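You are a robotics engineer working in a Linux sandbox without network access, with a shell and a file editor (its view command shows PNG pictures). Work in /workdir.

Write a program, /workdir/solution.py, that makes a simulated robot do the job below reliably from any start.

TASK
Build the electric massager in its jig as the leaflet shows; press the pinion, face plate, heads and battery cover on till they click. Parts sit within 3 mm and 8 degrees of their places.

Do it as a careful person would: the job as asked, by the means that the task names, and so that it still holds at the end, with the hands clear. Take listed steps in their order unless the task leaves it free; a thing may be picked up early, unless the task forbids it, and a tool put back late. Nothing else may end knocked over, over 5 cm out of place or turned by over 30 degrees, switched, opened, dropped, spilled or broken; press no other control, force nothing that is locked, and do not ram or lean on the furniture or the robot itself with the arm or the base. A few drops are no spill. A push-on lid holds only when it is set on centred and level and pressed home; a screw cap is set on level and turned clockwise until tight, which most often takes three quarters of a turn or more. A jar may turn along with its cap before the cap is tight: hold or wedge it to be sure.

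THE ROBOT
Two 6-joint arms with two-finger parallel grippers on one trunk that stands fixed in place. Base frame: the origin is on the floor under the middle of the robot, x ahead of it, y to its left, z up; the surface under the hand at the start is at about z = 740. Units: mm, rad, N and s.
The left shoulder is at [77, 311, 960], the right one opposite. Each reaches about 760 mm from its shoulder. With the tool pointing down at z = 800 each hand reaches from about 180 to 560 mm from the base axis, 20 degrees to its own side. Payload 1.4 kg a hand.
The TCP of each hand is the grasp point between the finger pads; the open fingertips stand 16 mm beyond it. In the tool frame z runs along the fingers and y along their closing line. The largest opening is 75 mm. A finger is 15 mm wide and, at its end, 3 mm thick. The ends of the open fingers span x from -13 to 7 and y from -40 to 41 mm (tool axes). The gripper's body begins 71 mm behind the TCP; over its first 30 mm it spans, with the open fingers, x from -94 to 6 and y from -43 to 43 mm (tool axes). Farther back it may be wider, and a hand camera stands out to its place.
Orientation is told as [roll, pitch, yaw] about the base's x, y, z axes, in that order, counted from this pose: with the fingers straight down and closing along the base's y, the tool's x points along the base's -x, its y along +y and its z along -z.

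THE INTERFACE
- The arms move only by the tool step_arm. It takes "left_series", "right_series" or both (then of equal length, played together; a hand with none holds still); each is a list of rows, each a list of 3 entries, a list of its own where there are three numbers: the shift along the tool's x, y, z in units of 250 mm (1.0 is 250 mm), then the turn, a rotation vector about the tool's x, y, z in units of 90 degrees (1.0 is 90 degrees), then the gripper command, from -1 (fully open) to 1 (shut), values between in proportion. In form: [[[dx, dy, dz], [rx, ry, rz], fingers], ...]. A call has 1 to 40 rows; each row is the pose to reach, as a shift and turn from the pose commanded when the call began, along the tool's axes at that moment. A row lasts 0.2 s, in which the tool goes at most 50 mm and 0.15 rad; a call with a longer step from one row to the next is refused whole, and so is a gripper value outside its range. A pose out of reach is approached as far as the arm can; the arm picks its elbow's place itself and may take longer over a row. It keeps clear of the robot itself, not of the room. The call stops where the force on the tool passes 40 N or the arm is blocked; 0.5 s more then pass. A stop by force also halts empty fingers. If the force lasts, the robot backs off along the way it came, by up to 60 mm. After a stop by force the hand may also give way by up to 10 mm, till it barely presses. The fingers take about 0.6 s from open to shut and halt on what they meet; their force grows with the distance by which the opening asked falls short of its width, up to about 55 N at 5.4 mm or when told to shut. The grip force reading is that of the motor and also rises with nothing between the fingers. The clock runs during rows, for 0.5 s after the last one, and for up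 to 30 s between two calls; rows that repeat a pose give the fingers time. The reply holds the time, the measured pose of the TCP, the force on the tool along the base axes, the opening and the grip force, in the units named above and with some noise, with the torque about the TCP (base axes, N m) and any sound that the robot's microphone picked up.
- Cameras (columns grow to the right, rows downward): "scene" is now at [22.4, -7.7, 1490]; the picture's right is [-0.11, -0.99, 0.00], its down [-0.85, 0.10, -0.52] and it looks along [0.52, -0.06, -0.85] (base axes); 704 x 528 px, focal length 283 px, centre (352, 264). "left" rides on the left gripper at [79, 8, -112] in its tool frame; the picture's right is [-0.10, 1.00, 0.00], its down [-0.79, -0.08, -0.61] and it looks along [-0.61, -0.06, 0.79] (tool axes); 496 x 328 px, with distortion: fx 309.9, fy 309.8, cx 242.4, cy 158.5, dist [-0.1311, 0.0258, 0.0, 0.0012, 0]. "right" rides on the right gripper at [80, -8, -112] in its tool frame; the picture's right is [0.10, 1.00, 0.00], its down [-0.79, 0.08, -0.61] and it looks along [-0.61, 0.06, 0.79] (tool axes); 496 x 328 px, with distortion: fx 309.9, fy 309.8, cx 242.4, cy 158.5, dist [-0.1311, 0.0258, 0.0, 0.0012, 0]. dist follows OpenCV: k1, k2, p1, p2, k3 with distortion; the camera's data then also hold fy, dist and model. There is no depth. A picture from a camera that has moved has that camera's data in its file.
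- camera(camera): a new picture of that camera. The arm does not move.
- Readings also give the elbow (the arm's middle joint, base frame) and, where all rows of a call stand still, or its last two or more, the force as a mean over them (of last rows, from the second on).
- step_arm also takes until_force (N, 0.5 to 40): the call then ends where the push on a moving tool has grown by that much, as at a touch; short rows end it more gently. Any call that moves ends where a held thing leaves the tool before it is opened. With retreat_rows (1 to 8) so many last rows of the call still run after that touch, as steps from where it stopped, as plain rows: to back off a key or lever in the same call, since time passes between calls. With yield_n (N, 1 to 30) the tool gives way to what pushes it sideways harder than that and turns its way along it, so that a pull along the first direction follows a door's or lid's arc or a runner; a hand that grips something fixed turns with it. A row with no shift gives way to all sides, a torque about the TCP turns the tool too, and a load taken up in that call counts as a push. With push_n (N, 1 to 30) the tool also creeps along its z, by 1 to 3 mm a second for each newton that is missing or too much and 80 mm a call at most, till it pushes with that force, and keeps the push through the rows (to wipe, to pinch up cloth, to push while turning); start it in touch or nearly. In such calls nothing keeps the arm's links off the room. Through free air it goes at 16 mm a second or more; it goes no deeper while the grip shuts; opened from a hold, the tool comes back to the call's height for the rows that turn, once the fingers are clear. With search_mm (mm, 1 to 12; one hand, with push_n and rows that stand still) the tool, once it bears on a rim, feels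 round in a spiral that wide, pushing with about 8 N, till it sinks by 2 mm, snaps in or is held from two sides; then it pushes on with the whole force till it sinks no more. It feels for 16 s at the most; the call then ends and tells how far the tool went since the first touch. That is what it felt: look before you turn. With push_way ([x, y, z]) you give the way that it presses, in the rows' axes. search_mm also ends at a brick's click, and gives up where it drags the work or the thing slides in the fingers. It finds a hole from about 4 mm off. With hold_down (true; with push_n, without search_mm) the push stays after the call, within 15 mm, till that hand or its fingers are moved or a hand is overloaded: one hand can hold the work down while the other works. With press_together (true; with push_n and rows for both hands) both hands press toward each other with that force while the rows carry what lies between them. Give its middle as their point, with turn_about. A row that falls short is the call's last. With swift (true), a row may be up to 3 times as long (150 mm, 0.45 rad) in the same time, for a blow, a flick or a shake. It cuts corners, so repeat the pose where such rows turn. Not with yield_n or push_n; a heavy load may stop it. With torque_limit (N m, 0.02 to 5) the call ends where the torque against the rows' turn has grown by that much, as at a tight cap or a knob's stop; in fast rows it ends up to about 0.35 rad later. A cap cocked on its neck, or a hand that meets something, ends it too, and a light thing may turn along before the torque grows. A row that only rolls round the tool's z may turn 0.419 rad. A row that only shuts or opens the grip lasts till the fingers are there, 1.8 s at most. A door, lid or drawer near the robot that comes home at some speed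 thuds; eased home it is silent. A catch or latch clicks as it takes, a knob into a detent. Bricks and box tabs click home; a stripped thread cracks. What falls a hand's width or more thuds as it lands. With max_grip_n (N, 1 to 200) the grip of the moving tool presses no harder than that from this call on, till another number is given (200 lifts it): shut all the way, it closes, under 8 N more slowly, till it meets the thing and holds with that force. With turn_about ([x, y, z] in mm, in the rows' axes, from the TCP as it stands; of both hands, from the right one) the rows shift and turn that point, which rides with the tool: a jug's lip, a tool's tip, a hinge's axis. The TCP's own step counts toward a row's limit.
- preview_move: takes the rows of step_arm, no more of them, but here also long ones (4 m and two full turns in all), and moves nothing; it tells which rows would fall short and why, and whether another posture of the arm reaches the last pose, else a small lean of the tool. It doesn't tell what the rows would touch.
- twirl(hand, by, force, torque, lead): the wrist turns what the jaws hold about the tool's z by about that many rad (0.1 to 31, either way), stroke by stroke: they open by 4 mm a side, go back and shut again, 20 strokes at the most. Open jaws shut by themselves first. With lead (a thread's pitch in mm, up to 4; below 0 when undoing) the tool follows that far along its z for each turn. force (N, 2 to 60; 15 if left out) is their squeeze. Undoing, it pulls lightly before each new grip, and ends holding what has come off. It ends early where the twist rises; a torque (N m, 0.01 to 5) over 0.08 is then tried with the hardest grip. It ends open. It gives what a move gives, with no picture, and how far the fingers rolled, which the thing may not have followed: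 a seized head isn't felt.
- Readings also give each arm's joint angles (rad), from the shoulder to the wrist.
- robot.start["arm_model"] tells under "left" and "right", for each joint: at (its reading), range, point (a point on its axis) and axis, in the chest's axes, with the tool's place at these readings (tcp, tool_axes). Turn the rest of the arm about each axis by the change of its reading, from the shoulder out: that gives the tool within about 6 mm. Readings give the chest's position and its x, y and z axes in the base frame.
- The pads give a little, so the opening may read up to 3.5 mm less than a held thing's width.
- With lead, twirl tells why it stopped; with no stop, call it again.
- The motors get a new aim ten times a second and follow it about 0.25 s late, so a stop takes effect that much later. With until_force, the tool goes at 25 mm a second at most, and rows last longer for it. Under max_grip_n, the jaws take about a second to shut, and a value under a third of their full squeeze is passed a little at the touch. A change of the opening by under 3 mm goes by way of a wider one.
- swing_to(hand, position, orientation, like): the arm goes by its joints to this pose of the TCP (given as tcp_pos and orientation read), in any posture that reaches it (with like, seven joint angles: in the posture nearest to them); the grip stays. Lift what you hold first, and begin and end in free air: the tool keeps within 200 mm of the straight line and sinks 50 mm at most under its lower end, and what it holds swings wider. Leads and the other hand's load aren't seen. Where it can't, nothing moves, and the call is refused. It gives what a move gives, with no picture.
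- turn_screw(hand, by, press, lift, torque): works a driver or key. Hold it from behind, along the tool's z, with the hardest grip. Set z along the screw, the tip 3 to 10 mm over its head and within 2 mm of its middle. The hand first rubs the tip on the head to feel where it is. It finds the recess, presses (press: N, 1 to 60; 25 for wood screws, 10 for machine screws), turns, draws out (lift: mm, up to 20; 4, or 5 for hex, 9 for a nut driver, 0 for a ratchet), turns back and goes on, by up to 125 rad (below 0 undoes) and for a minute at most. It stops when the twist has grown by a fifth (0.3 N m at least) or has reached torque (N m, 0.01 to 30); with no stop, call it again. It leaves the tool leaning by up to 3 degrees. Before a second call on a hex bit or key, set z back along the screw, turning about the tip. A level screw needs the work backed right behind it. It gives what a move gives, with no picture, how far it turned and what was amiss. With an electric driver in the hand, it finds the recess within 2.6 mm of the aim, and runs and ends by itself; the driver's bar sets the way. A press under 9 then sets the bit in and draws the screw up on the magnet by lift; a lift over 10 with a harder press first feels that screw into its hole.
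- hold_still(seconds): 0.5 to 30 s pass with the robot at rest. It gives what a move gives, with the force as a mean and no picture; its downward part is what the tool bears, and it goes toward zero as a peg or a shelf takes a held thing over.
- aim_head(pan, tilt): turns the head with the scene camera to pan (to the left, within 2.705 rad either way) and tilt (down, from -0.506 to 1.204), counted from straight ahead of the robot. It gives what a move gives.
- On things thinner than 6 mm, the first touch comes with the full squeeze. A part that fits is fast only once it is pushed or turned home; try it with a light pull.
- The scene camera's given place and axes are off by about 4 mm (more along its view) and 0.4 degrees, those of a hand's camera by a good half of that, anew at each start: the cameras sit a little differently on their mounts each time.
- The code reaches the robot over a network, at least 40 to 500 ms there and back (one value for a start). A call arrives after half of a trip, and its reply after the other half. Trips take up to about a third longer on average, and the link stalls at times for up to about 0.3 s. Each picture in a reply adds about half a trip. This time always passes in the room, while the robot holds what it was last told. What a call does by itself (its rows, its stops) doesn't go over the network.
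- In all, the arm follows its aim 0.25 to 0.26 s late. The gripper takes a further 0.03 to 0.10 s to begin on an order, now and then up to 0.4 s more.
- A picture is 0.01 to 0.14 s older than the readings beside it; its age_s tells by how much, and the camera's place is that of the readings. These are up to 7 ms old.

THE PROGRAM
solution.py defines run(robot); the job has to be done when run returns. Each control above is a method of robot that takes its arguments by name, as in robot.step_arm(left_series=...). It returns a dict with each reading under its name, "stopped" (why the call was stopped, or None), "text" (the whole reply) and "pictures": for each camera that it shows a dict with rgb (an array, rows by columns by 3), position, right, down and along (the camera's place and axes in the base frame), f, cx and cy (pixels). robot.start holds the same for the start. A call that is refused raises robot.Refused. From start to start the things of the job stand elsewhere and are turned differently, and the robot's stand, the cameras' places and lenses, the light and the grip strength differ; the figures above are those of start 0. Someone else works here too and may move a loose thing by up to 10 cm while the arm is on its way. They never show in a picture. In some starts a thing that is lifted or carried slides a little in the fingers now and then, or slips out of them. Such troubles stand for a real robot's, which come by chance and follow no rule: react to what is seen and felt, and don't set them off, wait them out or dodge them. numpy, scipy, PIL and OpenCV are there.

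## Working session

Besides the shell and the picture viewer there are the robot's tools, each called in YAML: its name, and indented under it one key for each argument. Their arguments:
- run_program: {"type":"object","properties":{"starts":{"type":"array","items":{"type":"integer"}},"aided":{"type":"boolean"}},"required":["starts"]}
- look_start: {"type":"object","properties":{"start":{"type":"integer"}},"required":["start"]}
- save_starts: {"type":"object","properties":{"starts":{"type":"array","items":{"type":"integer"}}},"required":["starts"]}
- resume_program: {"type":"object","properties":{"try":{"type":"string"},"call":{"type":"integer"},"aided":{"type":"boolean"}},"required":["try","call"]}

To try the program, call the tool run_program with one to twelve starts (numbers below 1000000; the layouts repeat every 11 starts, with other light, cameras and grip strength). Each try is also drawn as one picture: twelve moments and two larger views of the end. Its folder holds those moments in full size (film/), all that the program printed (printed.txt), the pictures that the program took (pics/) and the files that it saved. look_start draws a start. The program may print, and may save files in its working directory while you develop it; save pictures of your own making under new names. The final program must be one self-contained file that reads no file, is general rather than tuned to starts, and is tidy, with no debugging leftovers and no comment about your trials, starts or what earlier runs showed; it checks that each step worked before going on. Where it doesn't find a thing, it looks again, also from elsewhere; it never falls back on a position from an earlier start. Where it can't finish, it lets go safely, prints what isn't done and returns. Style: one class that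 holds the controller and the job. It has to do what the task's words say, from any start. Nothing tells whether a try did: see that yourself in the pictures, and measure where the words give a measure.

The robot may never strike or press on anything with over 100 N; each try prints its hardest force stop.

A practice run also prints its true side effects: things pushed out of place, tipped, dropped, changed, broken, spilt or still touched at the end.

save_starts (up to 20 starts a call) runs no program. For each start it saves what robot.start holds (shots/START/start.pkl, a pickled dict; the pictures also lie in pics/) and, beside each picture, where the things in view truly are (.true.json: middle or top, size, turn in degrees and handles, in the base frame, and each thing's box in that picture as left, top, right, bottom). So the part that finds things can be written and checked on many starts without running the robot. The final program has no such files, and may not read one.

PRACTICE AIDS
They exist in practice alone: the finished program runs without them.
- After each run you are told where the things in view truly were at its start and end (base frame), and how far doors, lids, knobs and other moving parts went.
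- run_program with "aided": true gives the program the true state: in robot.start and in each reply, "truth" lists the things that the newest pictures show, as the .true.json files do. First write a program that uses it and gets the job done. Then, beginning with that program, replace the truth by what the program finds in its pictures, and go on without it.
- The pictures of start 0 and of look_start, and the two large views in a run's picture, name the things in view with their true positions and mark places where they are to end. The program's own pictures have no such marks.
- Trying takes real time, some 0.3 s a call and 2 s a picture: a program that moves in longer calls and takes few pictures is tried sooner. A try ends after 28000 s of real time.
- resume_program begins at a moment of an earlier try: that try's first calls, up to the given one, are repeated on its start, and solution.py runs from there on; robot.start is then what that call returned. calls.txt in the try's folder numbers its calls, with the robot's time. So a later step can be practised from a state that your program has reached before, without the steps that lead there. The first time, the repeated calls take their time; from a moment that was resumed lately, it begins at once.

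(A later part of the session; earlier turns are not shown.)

View /workdir/v/all.png

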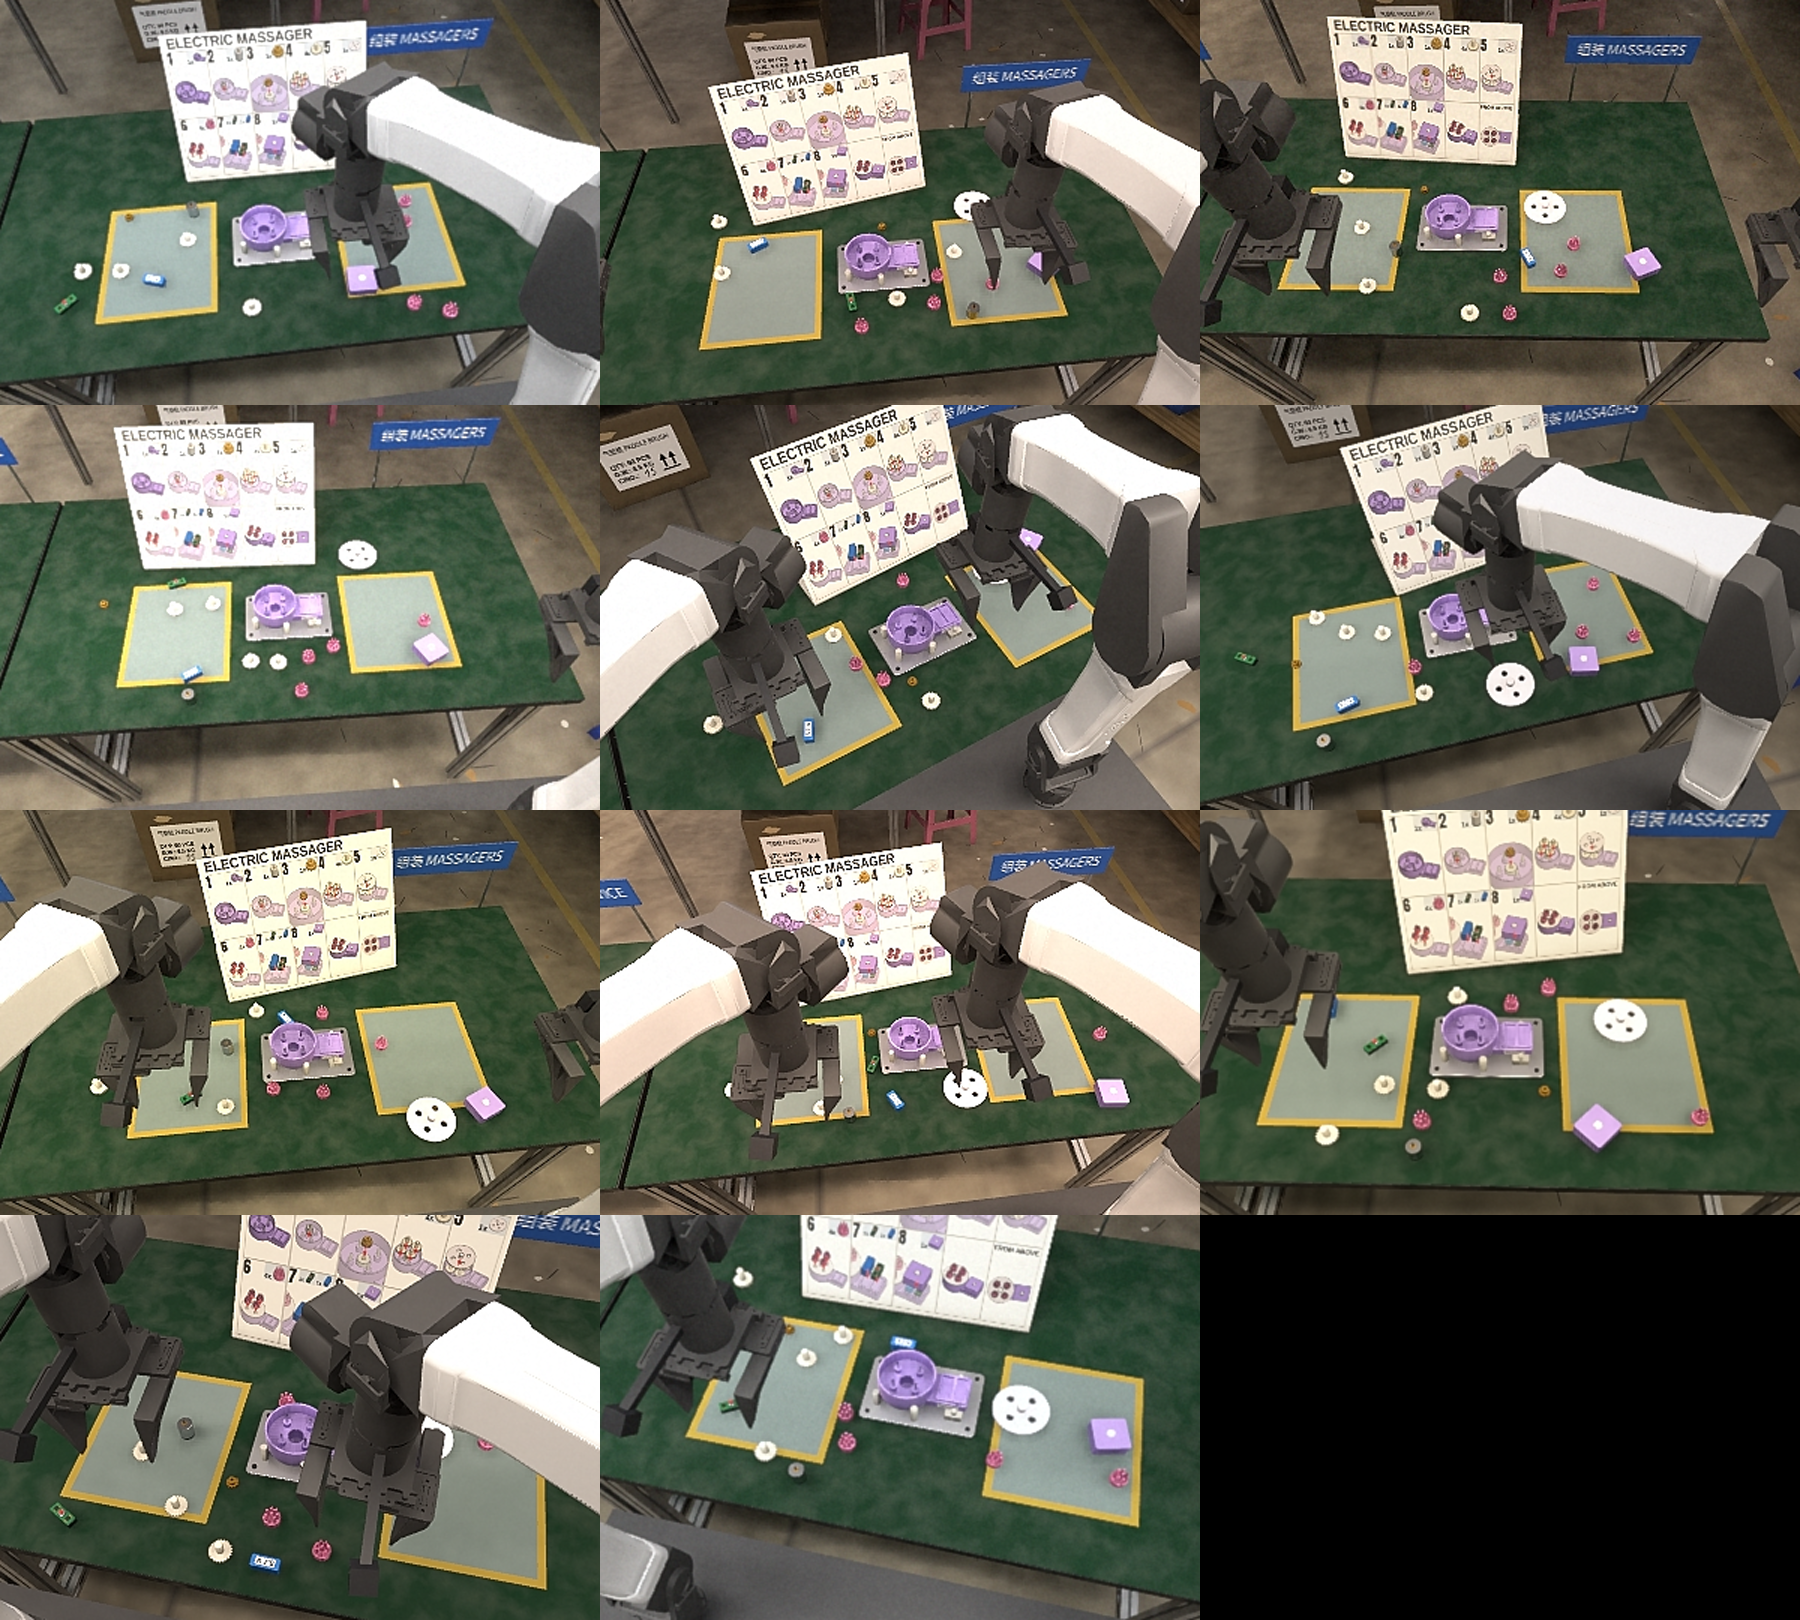

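View /workdir/v/leaf.png

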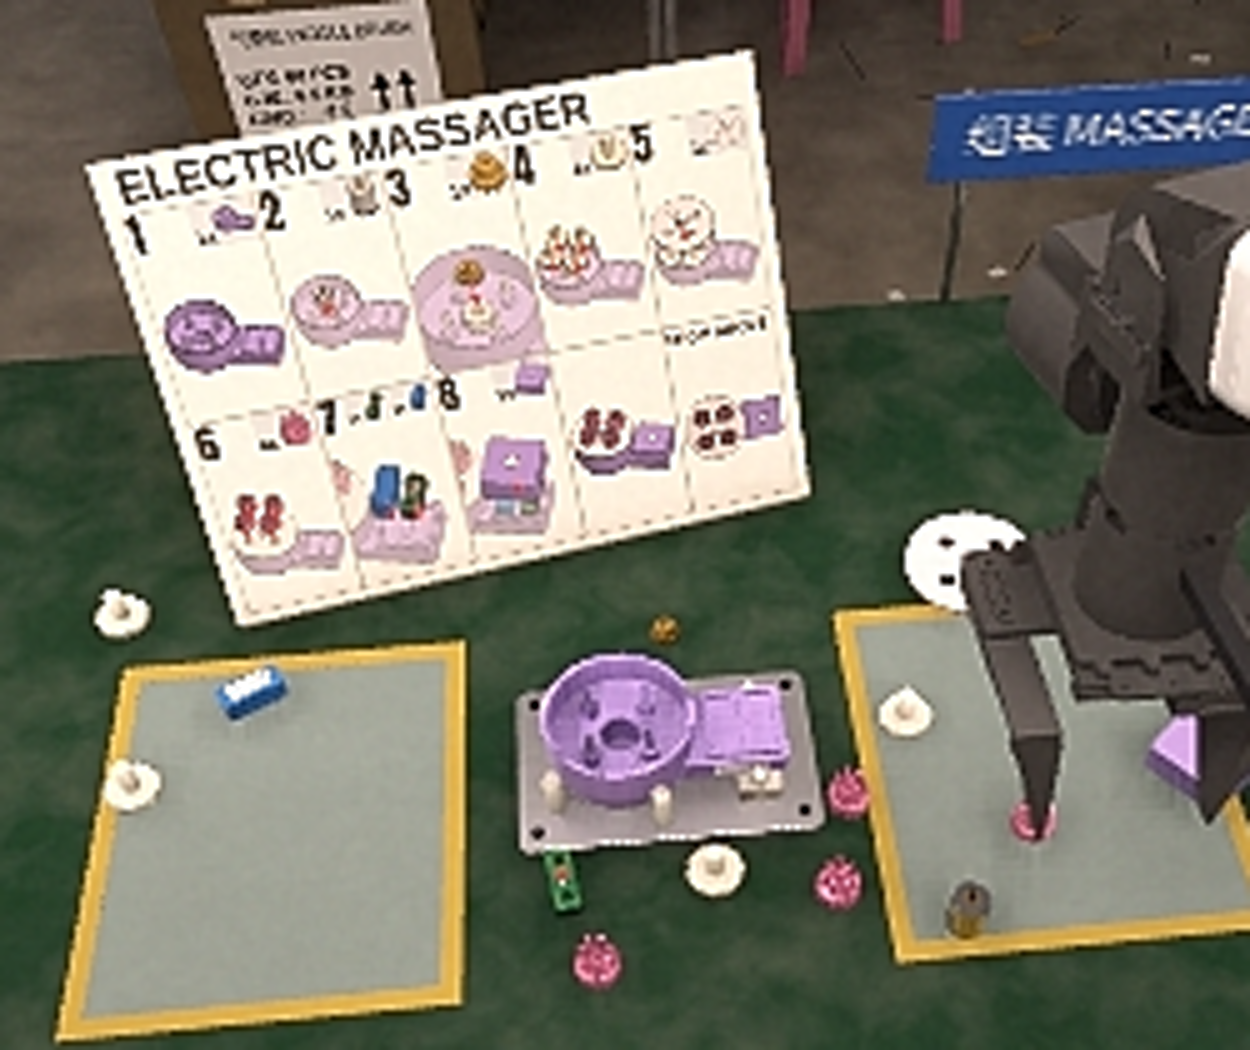

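```bash
cd /workdir; cat > kin.py <<'EOF'
import numpy as np
from scipy.spatial.transform import Rotation as Rot
R0=np.diag([-1.,1.,-1.])
def rpy2R(o): return Rot.from_euler('xyz',o).as_matrix()@R0
def rot(axis,a):
    return Rot.from_rotvec(np.asarray(axis,float)*a).as_matrix()
class Arm:
    def __init__(s,m,chest=(0,0,960)):
        idx=[0,1,3,4,5,6]
        s.at=np.array(m['at'])[idx]; s.rng=np.array(m['range'])[idx]
        s.pt=np.array(m['point'])[idx]+chest; s.ax=np.array(m['axis'])[idx]; s.ax/=np.linalg.norm(s.ax,axis=1)[:,None]
        s.tcp=np.array(m['tcp'])+chest; s.R=Rot.from_matrix(np.array(m['tool_axes']).T).as_matrix()
    def fk(s,q,jac=False):
        R=np.eye(3);t=np.zeros(3);P=[];A=[]
        for i in range(6):
            P.append(R@s.pt[i]+t);A.append(R@s.ax[i])
            r=rot(s.ax[i],q[i]-s.at[i]); t=t+R@(s.pt[i]-r@s.pt[i]); R=R@r
        p=R@s.tcp+t
        if jac:
            P=np.array(P);A=np.array(A)
            return p,R@s.R,np.vstack([np.cross(A,p-P).T,A.T]),P
        return p,R@s.R
    def ik(s,p,R,q0=None):
        q=s.at.copy() if q0 is None else np.array(q0,float)
        for it in range(60):
            pp,RR,J,_=s.fk(q,True)
            e=np.r_[p-pp,200*Rot.from_matrix(R@RR.T).as_rotvec()]
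            if np.abs(e).max()<0.01: return q,0.
            J=J.copy();J[3:]*=200
            dq=np.linalg.solve(J.T@J+25*np.eye(6),J.T@e)
            dq*=min(1,0.4/np.abs(dq).max())
            q=np.clip(q+dq,s.rng[:,0],s.rng[:,1])
        return q,np.abs(e).max()
def toolR(yaw,lean):
    return rot([0,0,1],yaw)@rot([0,1,0],-lean)@R0
EOF
python3 -c "
from kin import *
import pickle
np.set_printoptions(precision=2,suppress=True,linewidth=150)
st=pickle.load(open('shots/0/start.pkl','rb'))
for side in ['left','right']:
    a=Arm(st['arm_model'][side])
    q=np.array([0,0,np.pi/2,np.pi/2,np.pi/2,0])
    p,R,J,P=a.fk(q,True);print(p,R,P,J[3:].T,sep='\n')
    print(rpy2R(st[side+'_orientation']),a.R)
a=Arm(st['arm_model']['right'])
for lean in [0,10,20,25,30,35,40,45,50,60]:
  out=[]
  for z in [750,780,810,850]:
    for r in range(400,800,5):
        q,e=a.ik(np.array([60+r,-300,z]),toolR(0,np.radians(lean)),[0,0.8,1,1,1.57,0])
        if e>0.1 or q[2]<0.35: break
    out.append(r-5)
  print(lean,out)
"

```

```text
[ 281.04  299.91 1043.69]
[[-1.  0.  0.]
 [ 0.  1. -0.]
 [-0. -0. -1.]]
[[  60.    300.    919.1 ]
 [  80.    299.94  960.  ]
 [  79.97  299.95 1223.99]
 [ 325.04  300.   1284.01]
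 [ 364.56  299.99 1210.03]
 [ 325.06  299.96 1174.7 ]]
[[ 0.  0. -1.]
 [ 0.  1.  0.]
 [ 0.  1. -0.]
 [ 0.  1.  0.]
 [ 1. -0.  0.]
 [-0.  0.  1.]]
[[-1.   -0.   -0.01]
 [-0.    1.    0.01]
 [ 0.01  0.01 -1.  ]] [[-1.   -0.   -0.01]
 [-0.    1.    0.01]
 [ 0.01  0.01 -1.  ]]
[ 281.04 -300.   1043.69]
[[-1.  0.  0.]
 [ 0.  1.  0.]
 [-0.  0. -1.]]
[[  60.   -300.    919.1 ]
 [  80.   -299.95  960.  ]
 [  80.02 -299.98 1223.98]
 [ 325.   -300.01 1284.09]
 [ 364.47 -299.99 1210.03]
 [ 324.96 -299.97 1174.79]]
[[ 0.  0.  1.]
 [ 0.  1.  0.]
 [ 0.  1. -0.]
 [ 0.  1. -0.]
 [-1.  0. -0.]
 [ 0.  0. -1.]]
[[-1.   -0.01  0.01]
 [-0.    1.    0.  ]
 [-0.01  0.   -1.  ]] [[-1.   -0.    0.01]
 [-0.    1.    0.  ]
 [-0.01  0.   -1.  ]]
0 [490, 485, 480, 470]
10 [530, 525, 525, 515]
20 [575, 570, 565, 555]
25 [595, 590, 585, 580]
30 [615, 615, 610, 600]
35 [635, 635, 630, 620]
40 [655, 655, 650, 645]
45 [670, 670, 670, 665]
50 [690, 690, 685, 685]
60 [715, 720, 720, 715]
```

```bash
cd /workdir; cat > solution.py <<'EOF'
import numpy as np, os, time, pickle
from scipy.spatial.transform import Rotation as Rot
R0=np.diag([-1.,1.,-1.])
def rpy2R(o): return Rot.from_euler('xyz',o).as_matrix()@R0
def rot(axis,a): return Rot.from_rotvec(np.asarray(axis,float)*a).as_matrix()
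def toolR(yaw,lean): return rot([0,0,1],yaw)@rot([0,1,0],-lean)@R0
BASE={'left':np.array([60,300.]),'right':np.array([60,-300.])}
class C:
    def __init__(s,robot):
        s.r=robot; s.last=robot.start
        s.cmd={h:(np.array(s.last[h+'_tcp_pos']),rpy2R(s.last[h+'_orientation'])) for h in BASE}
        s.g={'left':-1,'right':-1}
    def go(s,h,p,R,step=30):
        p0,R0_=s.cmd[h]
        d=R0_.T@(np.array(p)-p0); w=Rot.from_matrix(R0_.T@R).as_rotvec()
        n=int(max(1,np.ceil(np.linalg.norm(d)/step),np.ceil(np.linalg.norm(w)/0.12)))
        rows=[[list(d*(i+1)/n/250),list(w*(i+1)/n/(np.pi/2)),s.g[h]] for i in range(n)]
        t=time.time()
        s.last=s.r.step_arm(**{h+'_series':rows})
        s.cmd[h]=(np.array(p,float),R)
        pm=np.array(s.last[h+'_tcp_pos']);Rm=rpy2R(s.last[h+'_orientation'])
        print('go',h,np.round(p,1),'err',np.round(pm-p,1),np.round(np.degrees(Rot.from_matrix(Rm@R.T).as_rotvec()),2),s.last[h+'_contact_force'],s.last['stopped'],list(s.last['pictures']),round(time.time()-t,2),s.last['time_s'])
    def look(s,h,target,dist,lean,yaw=None):
        target=np.array(target,float)
        if yaw is None:
            v=target[:2]-BASE[h]; yaw=np.arctan2(v[1],v[0])
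        R=toolR(yaw,np.radians(lean))
        cam=np.array([79.5,0,-112]); d=np.array([-0.48,0,0.877])
        p=target-R@(cam+d*dist)
        s.go(h,p,R)
        t=time.time()
        r=s.r.camera(camera=h); print('cam',time.time()-t, r['time_s'] if 'time_s' in r else r.keys())
        return r
def run(robot):
    print(os.getcwd(),os.listdir('.'),os.path.exists('/workdir/kin.py'))
    print(robot.start.get('truth'))
    c=C(robot)
    c.look('right',[540,10,790],300,0)
    print(c.last['text']); print(c.last.keys())
    c.look('right',[540,10,790],230,10)
    c.look('right',[540,10,790],190,20)
    c.look('right',[540,-60,770],200,10)
    c.look('right',[740,60,900],260,35,0.5)
    c.look('right',[740,60,830],230,35,0.5)
    c.look('right',[581,-172,750],190,10)
    c.look('right',[413,-169,750],180,0)
    c.look('right',[354,-263,750],175,0)
    c.look('left',[430,409,750],175,0)
    c.look('left',[503,389,750],175,0)
    c.look('left',[462,242,750],175,0)
    c.look('left',[632,309,750],190,20)
    c.look('left',[628,167,750],200,25)
    c.look('left',[540,10,790],230,10)
    r=robot.camera(camera='scene'); print(r['text']); print(r.get('truth'))
EOF
```

```text
(no output)
```

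run_program:
  starts: [0]
  aided: true

```text
start 0: the program ran to its end; ended at 32 s after 31 calls; force stops 0; side effects: none; picture: runs/003_start0/film.png
truly, at the start (base frame, mm): small motor middle [628.0, 167.0, 760.0], turned -177.0 degrees; nylon gear middle [495.0, 313.0, 753.0], turned 103.0 degrees; nylon gear middle [556.0, 179.0, 753.0], turned 162.0 degrees; nylon gear middle [383.0, 51.0, 753.0], turned 90.0 degrees; nylon gear middle [503.0, 389.0, 753.0], turned -75.0 degrees; battery pack middle [462.0, 242.0, 749.0], turned 163.0 degrees; switch module middle [430.0, 409.0, 749.0], turned 44.0 degrees; brass pinion middle [632.0, 309.0, 746.0], turned -24.0 degrees; face plate middle [581.0, -172.0, 749.0], turned -36.0 degrees; massage head middle [330.0, -326.0, 752.0], turned 51.0 degrees; massage head middle [354.0, -263.0, 752.0], turned 100.0 degrees; massage head middle [602.0, -304.0, 752.0], turned -68.0 degrees; battery cover middle [413.0, -169.0, 751.0], turned -2.0 degrees; massager housing middle [540.0, -14.0, 775.0], turned -90.0 degrees
truly, at the end (base frame, mm): small motor middle [628.0, 167.0, 760.0], turned -177.0 degrees; nylon gear middle [556.0, 179.0, 753.0], turned 162.0 degrees; nylon gear middle [383.0, 51.0, 753.0], turned 90.0 degrees; nylon gear middle [503.0, 389.0, 753.0], turned -75.0 degrees; switch module middle [430.0, 409.0, 749.0], turned 44.0 degrees; face plate middle [581.0, -172.0, 749.0], turned -36.0 degrees; massage head middle [546.0, -290.0, 752.0], turned 109.0 degrees; massage head middle [330.0, -326.0, 752.0], turned 51.0 degrees; massage head middle [354.0, -263.0, 752.0], turned 100.0 degrees; massage head middle [602.0, -304.0, 752.0], turned -68.0 degrees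; battery cover middle [413.0, -169.0, 751.0], turned -2.0 degrees; massager housing middle [540.0, -14.0, 775.0], turned -90.0 degrees; leaflet middle [819.0, -26.0, 873.0], turned -90.0 degrees

cam 1.018481731414795 dict_keys(['stopped', 'text', 'taken', 'truth', 'pictures'])
go left [602.3 308.5 797.3] err [-0.3 -0.8  4.7] [ 0.17 -0.4  -0.44] [-7.1, -0.3, -0.1] None [] 2.08 26.8
cam 1.479536771774292 dict_keys(['stopped', 'text', 'taken', 'truth', 'pictures'])
go left [587.4 176.5 800.5] err [ -2.2   3.8 -10.1] [0.18 1.27 0.41] [3.1, -0.7, -0.4] None [] 1.39 28.9
cam 0.9731807708740234 dict_keys(['stopped', 'text', 'taken', 'truth', 'pictures'])
go left [500.6  33.8 873. ] err [4.9 5.9 7.4] [-1.03 -1.95  0.74] [-3.3, 2.2, -0.2] None [] 1.87 31.3
cam 1.0461251735687256 dict_keys(['stopped', 'text', 'taken', 'truth', 'pictures'])
taken
[{'name': 'small motor', 'centre': [628.0, 167.0, 760.0], 'size': [24.0, 24.0, 40.0], 'yaw': -177.0, 'tilt': 0, 'foot_top_z': [740.0, 780.0]}, {'name': 'nylon gear', 'centre': [556.0, 179.0, 753.0], 'size': [32.0, 32.0, 26.0], 'yaw': 162.0, 'tilt': 0, 'foot_top_z': [740.0, 766.0]}, {'name': 'nylon gear', 'centre': [383.0, 51.0, 753.0], 'size': [32.0, 32.0, 26.0], 'yaw': 90.0, 'tilt': 0, 'foot_top_z': [740.0, 766.0]}, {'name': 'nylon gear', 'centre': [503.0, 389.0, 753.0], 'size': [32.0, 32.0, 26.0], 'yaw': -75.0, 'tilt': 0, 'foot_top_z': [740.0, 766.0]}, {'name': 'switch module', 'centre': [430.0, 409.0, 749.0], 'size': [16.0, 42.0, 18.0], 'yaw': 44.0, 'tilt': 0, 'foot_top_z': [740.0, 758.0]}, {'name': 'face plate', 'centre': [581.0, -172.0, 749.0], 'size': [94.0, 94.0, 19.0], 'yaw': -36.0, 'tilt': 0, 'foot_top_z': [740.0, 759.0]}, {'name': 'massage head', 'centre': [546.0, -290.0, 752.0], 'size': [26.0, 26.0, 24.0], 'yaw': 109.0, 'tilt':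 0, 'foot_top_z': [740.0, 764.0]}, {'name': 'massage head', 'centre': [330.0, -326.0, 752.0], 'size': [26.0, 26.0, 24.0], 'yaw': 51.0, 'tilt': 0, 'foot_top_z': [740.0, 764.0]}, {'name': 'massage head', 'centre': [354.0, -263.0, 752.0], 'size': [26.0, 26.0, 24.0], 'yaw': 100.0, 'tilt': 0, 'foot_top_z': [740.0, 764.0]}, {'name': 'massage head', 'centre': [602.0, -304.0, 752.0], 'size': [26.0, 26.0, 24.0], 'yaw': -68.0, 'tilt': 0, 'foot_top_z': [740.0, 764.0]}, {'name': 'battery cover', 'centre': [413.0, -169.0, 751.0], 'size': [54.0, 56.0, 22.0], 'yaw': -2.0, 'tilt': 0, 'foot_top_z': [740.0, 762.0]}, {'name': 'massager housing', 'centre': [540.0, -14.0, 775.0], 'size': [151.0, 94.0, 55.0], 'yaw': -90.0, 'tilt': 0, 'foot_top_z': [748.0, 803.0]}, {'name': 'leaflet', 'centre': [819.0, -26.0, 873.0], 'size': [420.0, 193.0, 265.0], 'yaw': -90.0, 'tilt': 0, 'foot_top_z': [740.0, 1005.0]}]
```

```bash
cd /workdir; ls -R runs/003_start0 | head -80; cut -c1-600 runs/003_start0/printed.txt; cat runs/003_start0/calls.txt | head
```

```text
runs/003_start0:
calls.txt
film
film.png
pics
printed.txt
solution.py

runs/003_start0/film:
00_0s.png
01_6s.png
02_6s.png
03_13s.png
04_13s.png
05_21s.png
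06_21s.png
07_27s.png
08_27s.png
09_32s.png
10_32s.png
11_32s.png

runs/003_start0/pics:
000_left.json
000_left.png
000_right.json
000_right.png
000_scene.json
000_scene.png
002_right.json
002_right.png
004_right.json
004_right.png
006_right.json
006_right.png
009_right.json
009_right.png
011_right.json
011_right.png
013_right.json
013_right.png
016_right.json
016_right.png
018_right.json
018_right.png
020_right.json
020_right.png
023_left.json
023_left.png
025_left.json
025_left.png
027_left.json
027_left.png
030_left.json
030_left.png
032_left.json
032_left.png
034_left.json
034_left.png
035_scene.json
035_scene.png
/workdir/runs/003_start0 ['.link', 'solution.py', 'printed.txt', 'pics'] True
[{'name': 'small motor', 'centre': [628.0, 167.0, 760.0], 'size': [24.0, 24.0, 40.0], 'yaw': -177.0, 'tilt': 0, 'foot_top_z': [740.0, 780.0]}, {'name': 'nylon gear', 'centre': [495.0, 313.0, 753.0], 'size': [32.0, 32.0, 26.0], 'yaw': 103.0, 'tilt': 0, 'foot_top_z': [740.0, 766.0]}, {'name': 'nylon gear', 'centre': [556.0, 179.0, 753.0], 'size': [32.0, 32.0, 26.0], 'yaw': 162.0, 'tilt': 0, 'foot_top_z': [740.0, 766.0]}, {'name': 'nylon gear', 'centre': [383.0, 51.0, 753.0], 'size': [32.0, 32.0, 26.0], 'yaw': 90.0, 'tilt': 0, 'foot_top_z': [740.0, 766.0]}, {'name': 'nylon gear', 'centre': [503.0
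go right [485.8 -25.  941.1] err [-78.9 -40.4  17.3] [  0.93  -1.34 -16.23] [-6.2, -3.5, -3.1] None [] 1.3 1.5
cam 1.165496826171875 dict_keys(['stopped', 'text', 'taken', 'truth', 'pictures'])
time_s: 1.5
left_tcp_pos: [259.7, 463.8, 976.7]
left_orientation: [0.007, 0.012, 0.002]
left_contact_force: [0.1, -0.1, 0.6]
left_moment: [0.02, 0.01, -0.01]
left_finger_gap: 75.0
left_grasp_force: 0.0
left_joint angles: [-0.585, 0.087, 0.0, 1.751, 1.309, 1.583, -0.585]
left_elbow: [95.8, 324.0, 1223.0]
right_tcp_pos: [406.9, -65.4, 958.4]
right_orientation: [0.005, -0.028, 0.29]
right_contact_force: [-6.2, -3.5, -3.1]
right_moment: [0.04, -0.09, -0.07]
right_finger_gap: 75.0
right_grasp_force: 0.1
right_joint angles: [0.567, 0.792, 0.0, 0.799, 1.52, 1.574, 0.278]
right_elbow: [234.9, -188.0, 1145.0]
right hand out of reach, approached as far as the arm can: row 4 (row 4: joint 4 at its end (1 is at the shoulder); short by 10.0 mm and 0.035 rad)
right joints allow a turn about the tool's z of: [1.745, -2.443]
chest position: [-0.2, 0.1, 960.1]
chest axes: [[1.0, 0.0, 0.0], [0.0, 1.0, 0.0], [0.0, 0.0, 1.0]]
head pan, tilt: [-0.112, 1.023]
dict_keys(['stopped', 'text', 'time_s', 'left_tcp_pos', 'left_orientation', 'left_contact_force', 'left_moment', 'left_finger_gap', 'left_grasp_force', 'left_joint angles', 'left_elbow', 'right_tcp_pos', 'right_orientation', 'right_contact_force', 'right_moment', 'right_finger_gap', 'right_grasp_force', 'right_joint angles', 'right_elbow', 'right hand out of reach, approached as far as the arm can', "right joints allow a turn about the tool's z of", 'chest position', 'chest axes', 'head pan, tilt', 'truth', 'pictures'])
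go right [501.4 -15.  873. ] err [-79.4 -46.5  11.7] [  0.23   0.45 -16.06] [5.4, 3.7, 1.0] None [] 1.46 3.2
cam 0.9934399127960205 dict_keys(['stopped', 'text', 'taken', 'truth', 'pictures'])
go right [515.1  -6.1 837.3] err [-76.7 -51.5  11.7] [  0.17   0.53 -16.22] [4.7, 3.2, -0.9] None [] 1.06 4.7
cam 1.1260426044464111 dict_keys(['stopped', 'text', 'taken', 'truth', 'pictures'])
go right [515.6 -72.2 829.6] err [-93.4 -46.5  12.7] [  0.3   -0.53 -15.66] [3.2, 2.3, 0.0] None [] 0.95 6.3
cam 1.332409143447876 dict_keys(['stopped', 'text', 'taken', 'truth', 'pictures'])
go right [649.   10.3 969.1] err [-80.4 -85.5  23.4] [  1.17  -0.86 -15.47] [-0.4, 0.4, 0.1] None [] 1.83 8.9
cam 1.2759528160095215 dict_keys(['stopped', 'text', 'taken', 'truth', 'pictures'])
go right [672.6  23.2 885.8] err [-76.1 -89.3  28.1] [  1.08  -1.01 -15.57] [-3.2, -1.3, 0.4] None [] 1.1 10.6
cam 0.9330635070800781 dict_keys(['stopped', 'text', 'taken', 'truth', 'pictures'])
go right [ 560.6 -177.   801.8] err [-125.   -56.3   10.7] [ -0.25   0.18 -15.68] [3.3, 1.2, -0.8] None [] 1.84 13.5
cam 1.4902656078338623 dict_keys(['stopped', 'text', 'taken', 'truth', 'pictures'])
go right [ 406.5 -171.4  795.9] err [-116.1  -17.7   13.5] [ -0.23  -0.29 -15.26] [3.4, 0.6, -1.4] None [] 1.68 15.8
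cam 0.8968393802642822 dict_keys(['stopped', 'text', 'taken', 'truth', 'pictures'])
go right [ 349.5 -263.6  791.5] err [-139.4    4.    13.3] [ -0.41  -0.28 -15.6 ] [1.8, 1.3, -0.3] None [] 1.62 17.6
cam 1.0152068138122559 dict_keys(['stopped', 'text', 'taken', 'truth', 'pictures'])
go left [425.7 407.7 791.5] err [-4.3  2.2  2.2] [ 0.25 -0.05 -0.31] [-0.5, 0.4, 0.6] None [] 1.91 20.5
cam 1.297126293182373 dict_keys(['stopped', 'text', 'taken', 'truth', 'pictures'])
go left [498.6 388.1 791.5] err [-1.   4.2  3.9] [ 0.14 -0.67  0.33] [-5.9, -0.5, 0.2] None [] 0.9 22.2
cam 0.7964036464691162 dict_keys(['stopped', 'text', 'taken', 'truth', 'pictures'])
go left [457.5 242.6 791.5] err [-2.4  2.7 -6. ] [0.11 1.2  0.3 ] [5.8, -0.5, -1.1] None [] 2.46 24.5
cam 1.018481731414795 dict_keys(['stopped', 'text', 'taken', 'truth', 'pictures'])
go left [602.3 308.5 797.3] err [-0.3 -0.8  4.7] [ 0.17 -0.4  -0.44] [-7.1, -0.3, -0.1] None [] 2.08 26.8
cam 1.479536771774292 dict_keys(['stopped', 'text', 'taken', 'truth', 'pictures'])
go left [587.4 176.5 800.5] err [ -2.2   3.8 -10.1] [0.18 1.27 0.41] [3.1, -0.7, -0.4] None [] 1.39 28.9
cam 0.9731807708740234 dict_keys(['stopped', 'text', 'taken', 'truth', 'pictures'])
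go left [500.6  33.8 873. ] err [4.9 5.9 7.4] [-1.03 -1.95  0.74] [-3.3, 2.2, -0.2] None [] 1.87 31.3
cam 1.0461251735687256 dict_keys(['stopped', 'text', 'taken', 'truth', 'pictures'])
taken
[{'name': 'small motor', 'centre': [628.0, 167.0, 760.0], 'size': [24.0, 24.0, 40.0], 'yaw': -177.0, 'tilt': 0, 'foot_top_z': [740.0, 780.0]}, {'name': 'nylon gear', 'centre': [556.0, 179.0, 753.0], 'size': [32.0, 32.0, 26.0], 'yaw': 162.0, 'tilt': 0, 'foot_top_z': [740.0, 766.0]}, {'name': 'nylon gear', 'centre': [383.0, 51.0, 753.0], 'size': [32.0, 32.0, 26.0], 'yaw': 90.0, 'tilt': 0, 'foot_top_z': [740.0, 766.0]}, {'name': 'nylon gear', 'centre': [503.0, 389.0, 753.0], 'size': [32.0, 32.0, 26.0], 'yaw': -75.0, 'tilt': 0, 'foot_top_z': [740.0, 766.0]}, {'name': 'switch module', 'centre': [43
1 1.5 s step_arm
2 1.7 s camera
3 3.2 s step_arm
4 3.4 s camera
5 4.7 s step_arm
6 4.9 s camera
7 6.3 s step_arm
8 6.5 s camera
9 8.9 s step_arm
10 9.1 s camera
```

View /workdir/runs/003_start0/film.png

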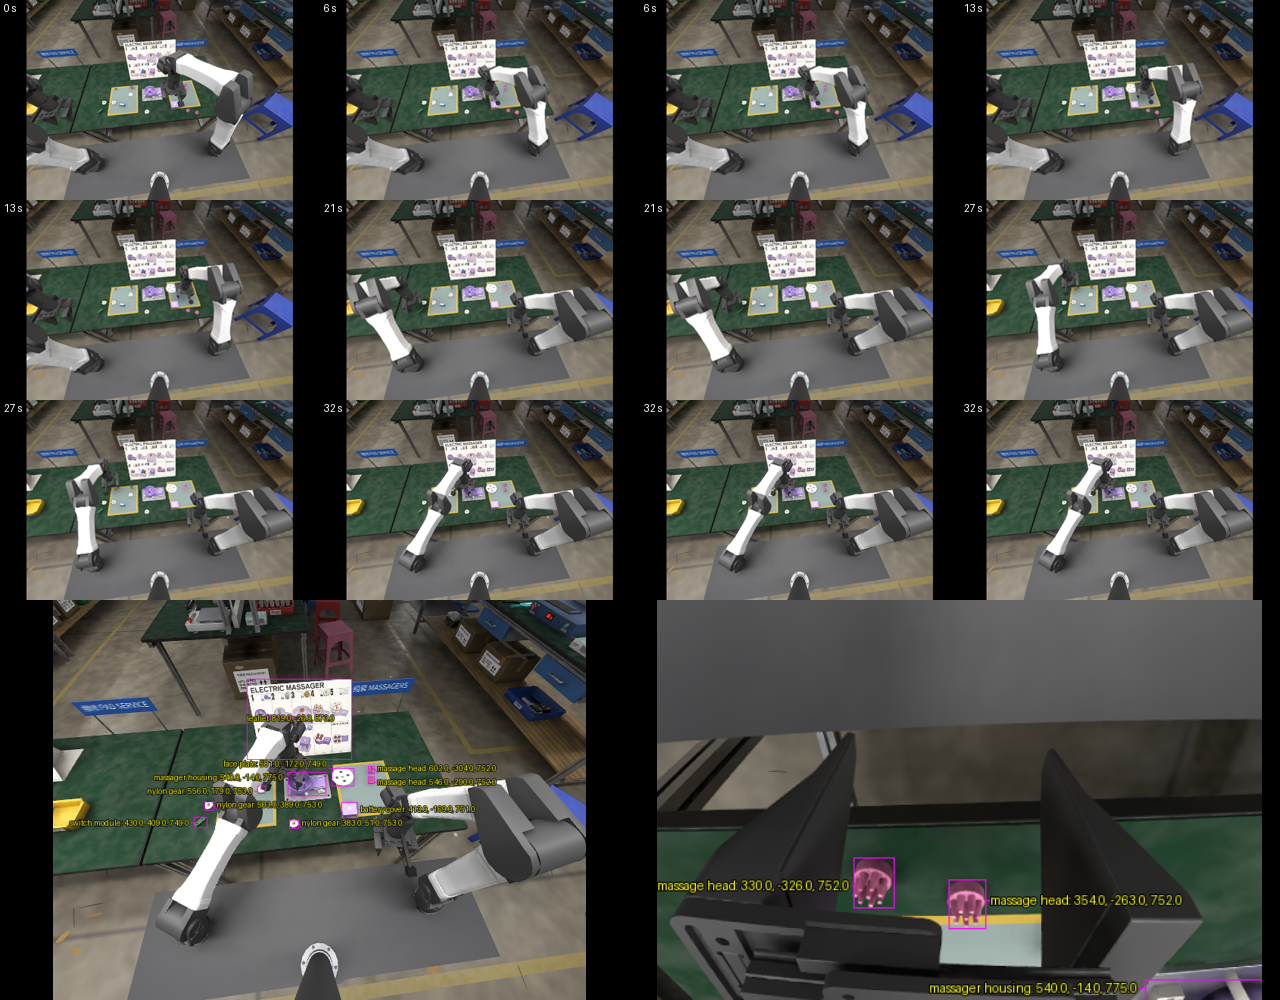

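```bash
cd /workdir; cat > mont.py <<'EOF'
import sys,cv2,numpy as np,os
def mont(files,out,cols=3,scale=1.0,flip=True,crop=None):
    ims=[]
    for f in files:
        im=cv2.imread(f) if isinstance(f,str) else f
        if flip and im.shape[:2]==(328,496): im=im[::-1,::-1]
        if crop: im=im[crop[1]:crop[3],crop[0]:crop[2]]
        im=cv2.resize(im,None,fx=scale,fy=scale,interpolation=cv2.INTER_CUBIC)
        if isinstance(f,str): cv2.putText(im,os.path.basename(f),(3,14),0,0.5,(0,255,255),1)
        ims.append(im)
    h=max(i.shape[0] for i in ims);w=max(i.shape[1] for i in ims)
    rows=(len(ims)+cols-1)//cols
    M=np.zeros((rows*h,cols*w,3),np.uint8)
    for k,i in enumerate(ims): M[k//cols*h:k//cols*h+i.shape[0],k%cols*w:k%cols*w+i.shape[1]]=i
    cv2.imwrite(out,M)
if __name__=='__main__':
    mont(sys.argv[4:],sys.argv[1],int(sys.argv[2]),float(sys.argv[3]))
EOF
python3 mont.py v/m.png 3 1.3 runs/003_start0/pics/0{02,04,06,09,11,13,16,18}_right.png runs/003_start0/pics/0{23,25,27,30,32,34}_left.png
```

```text
(no output)
```

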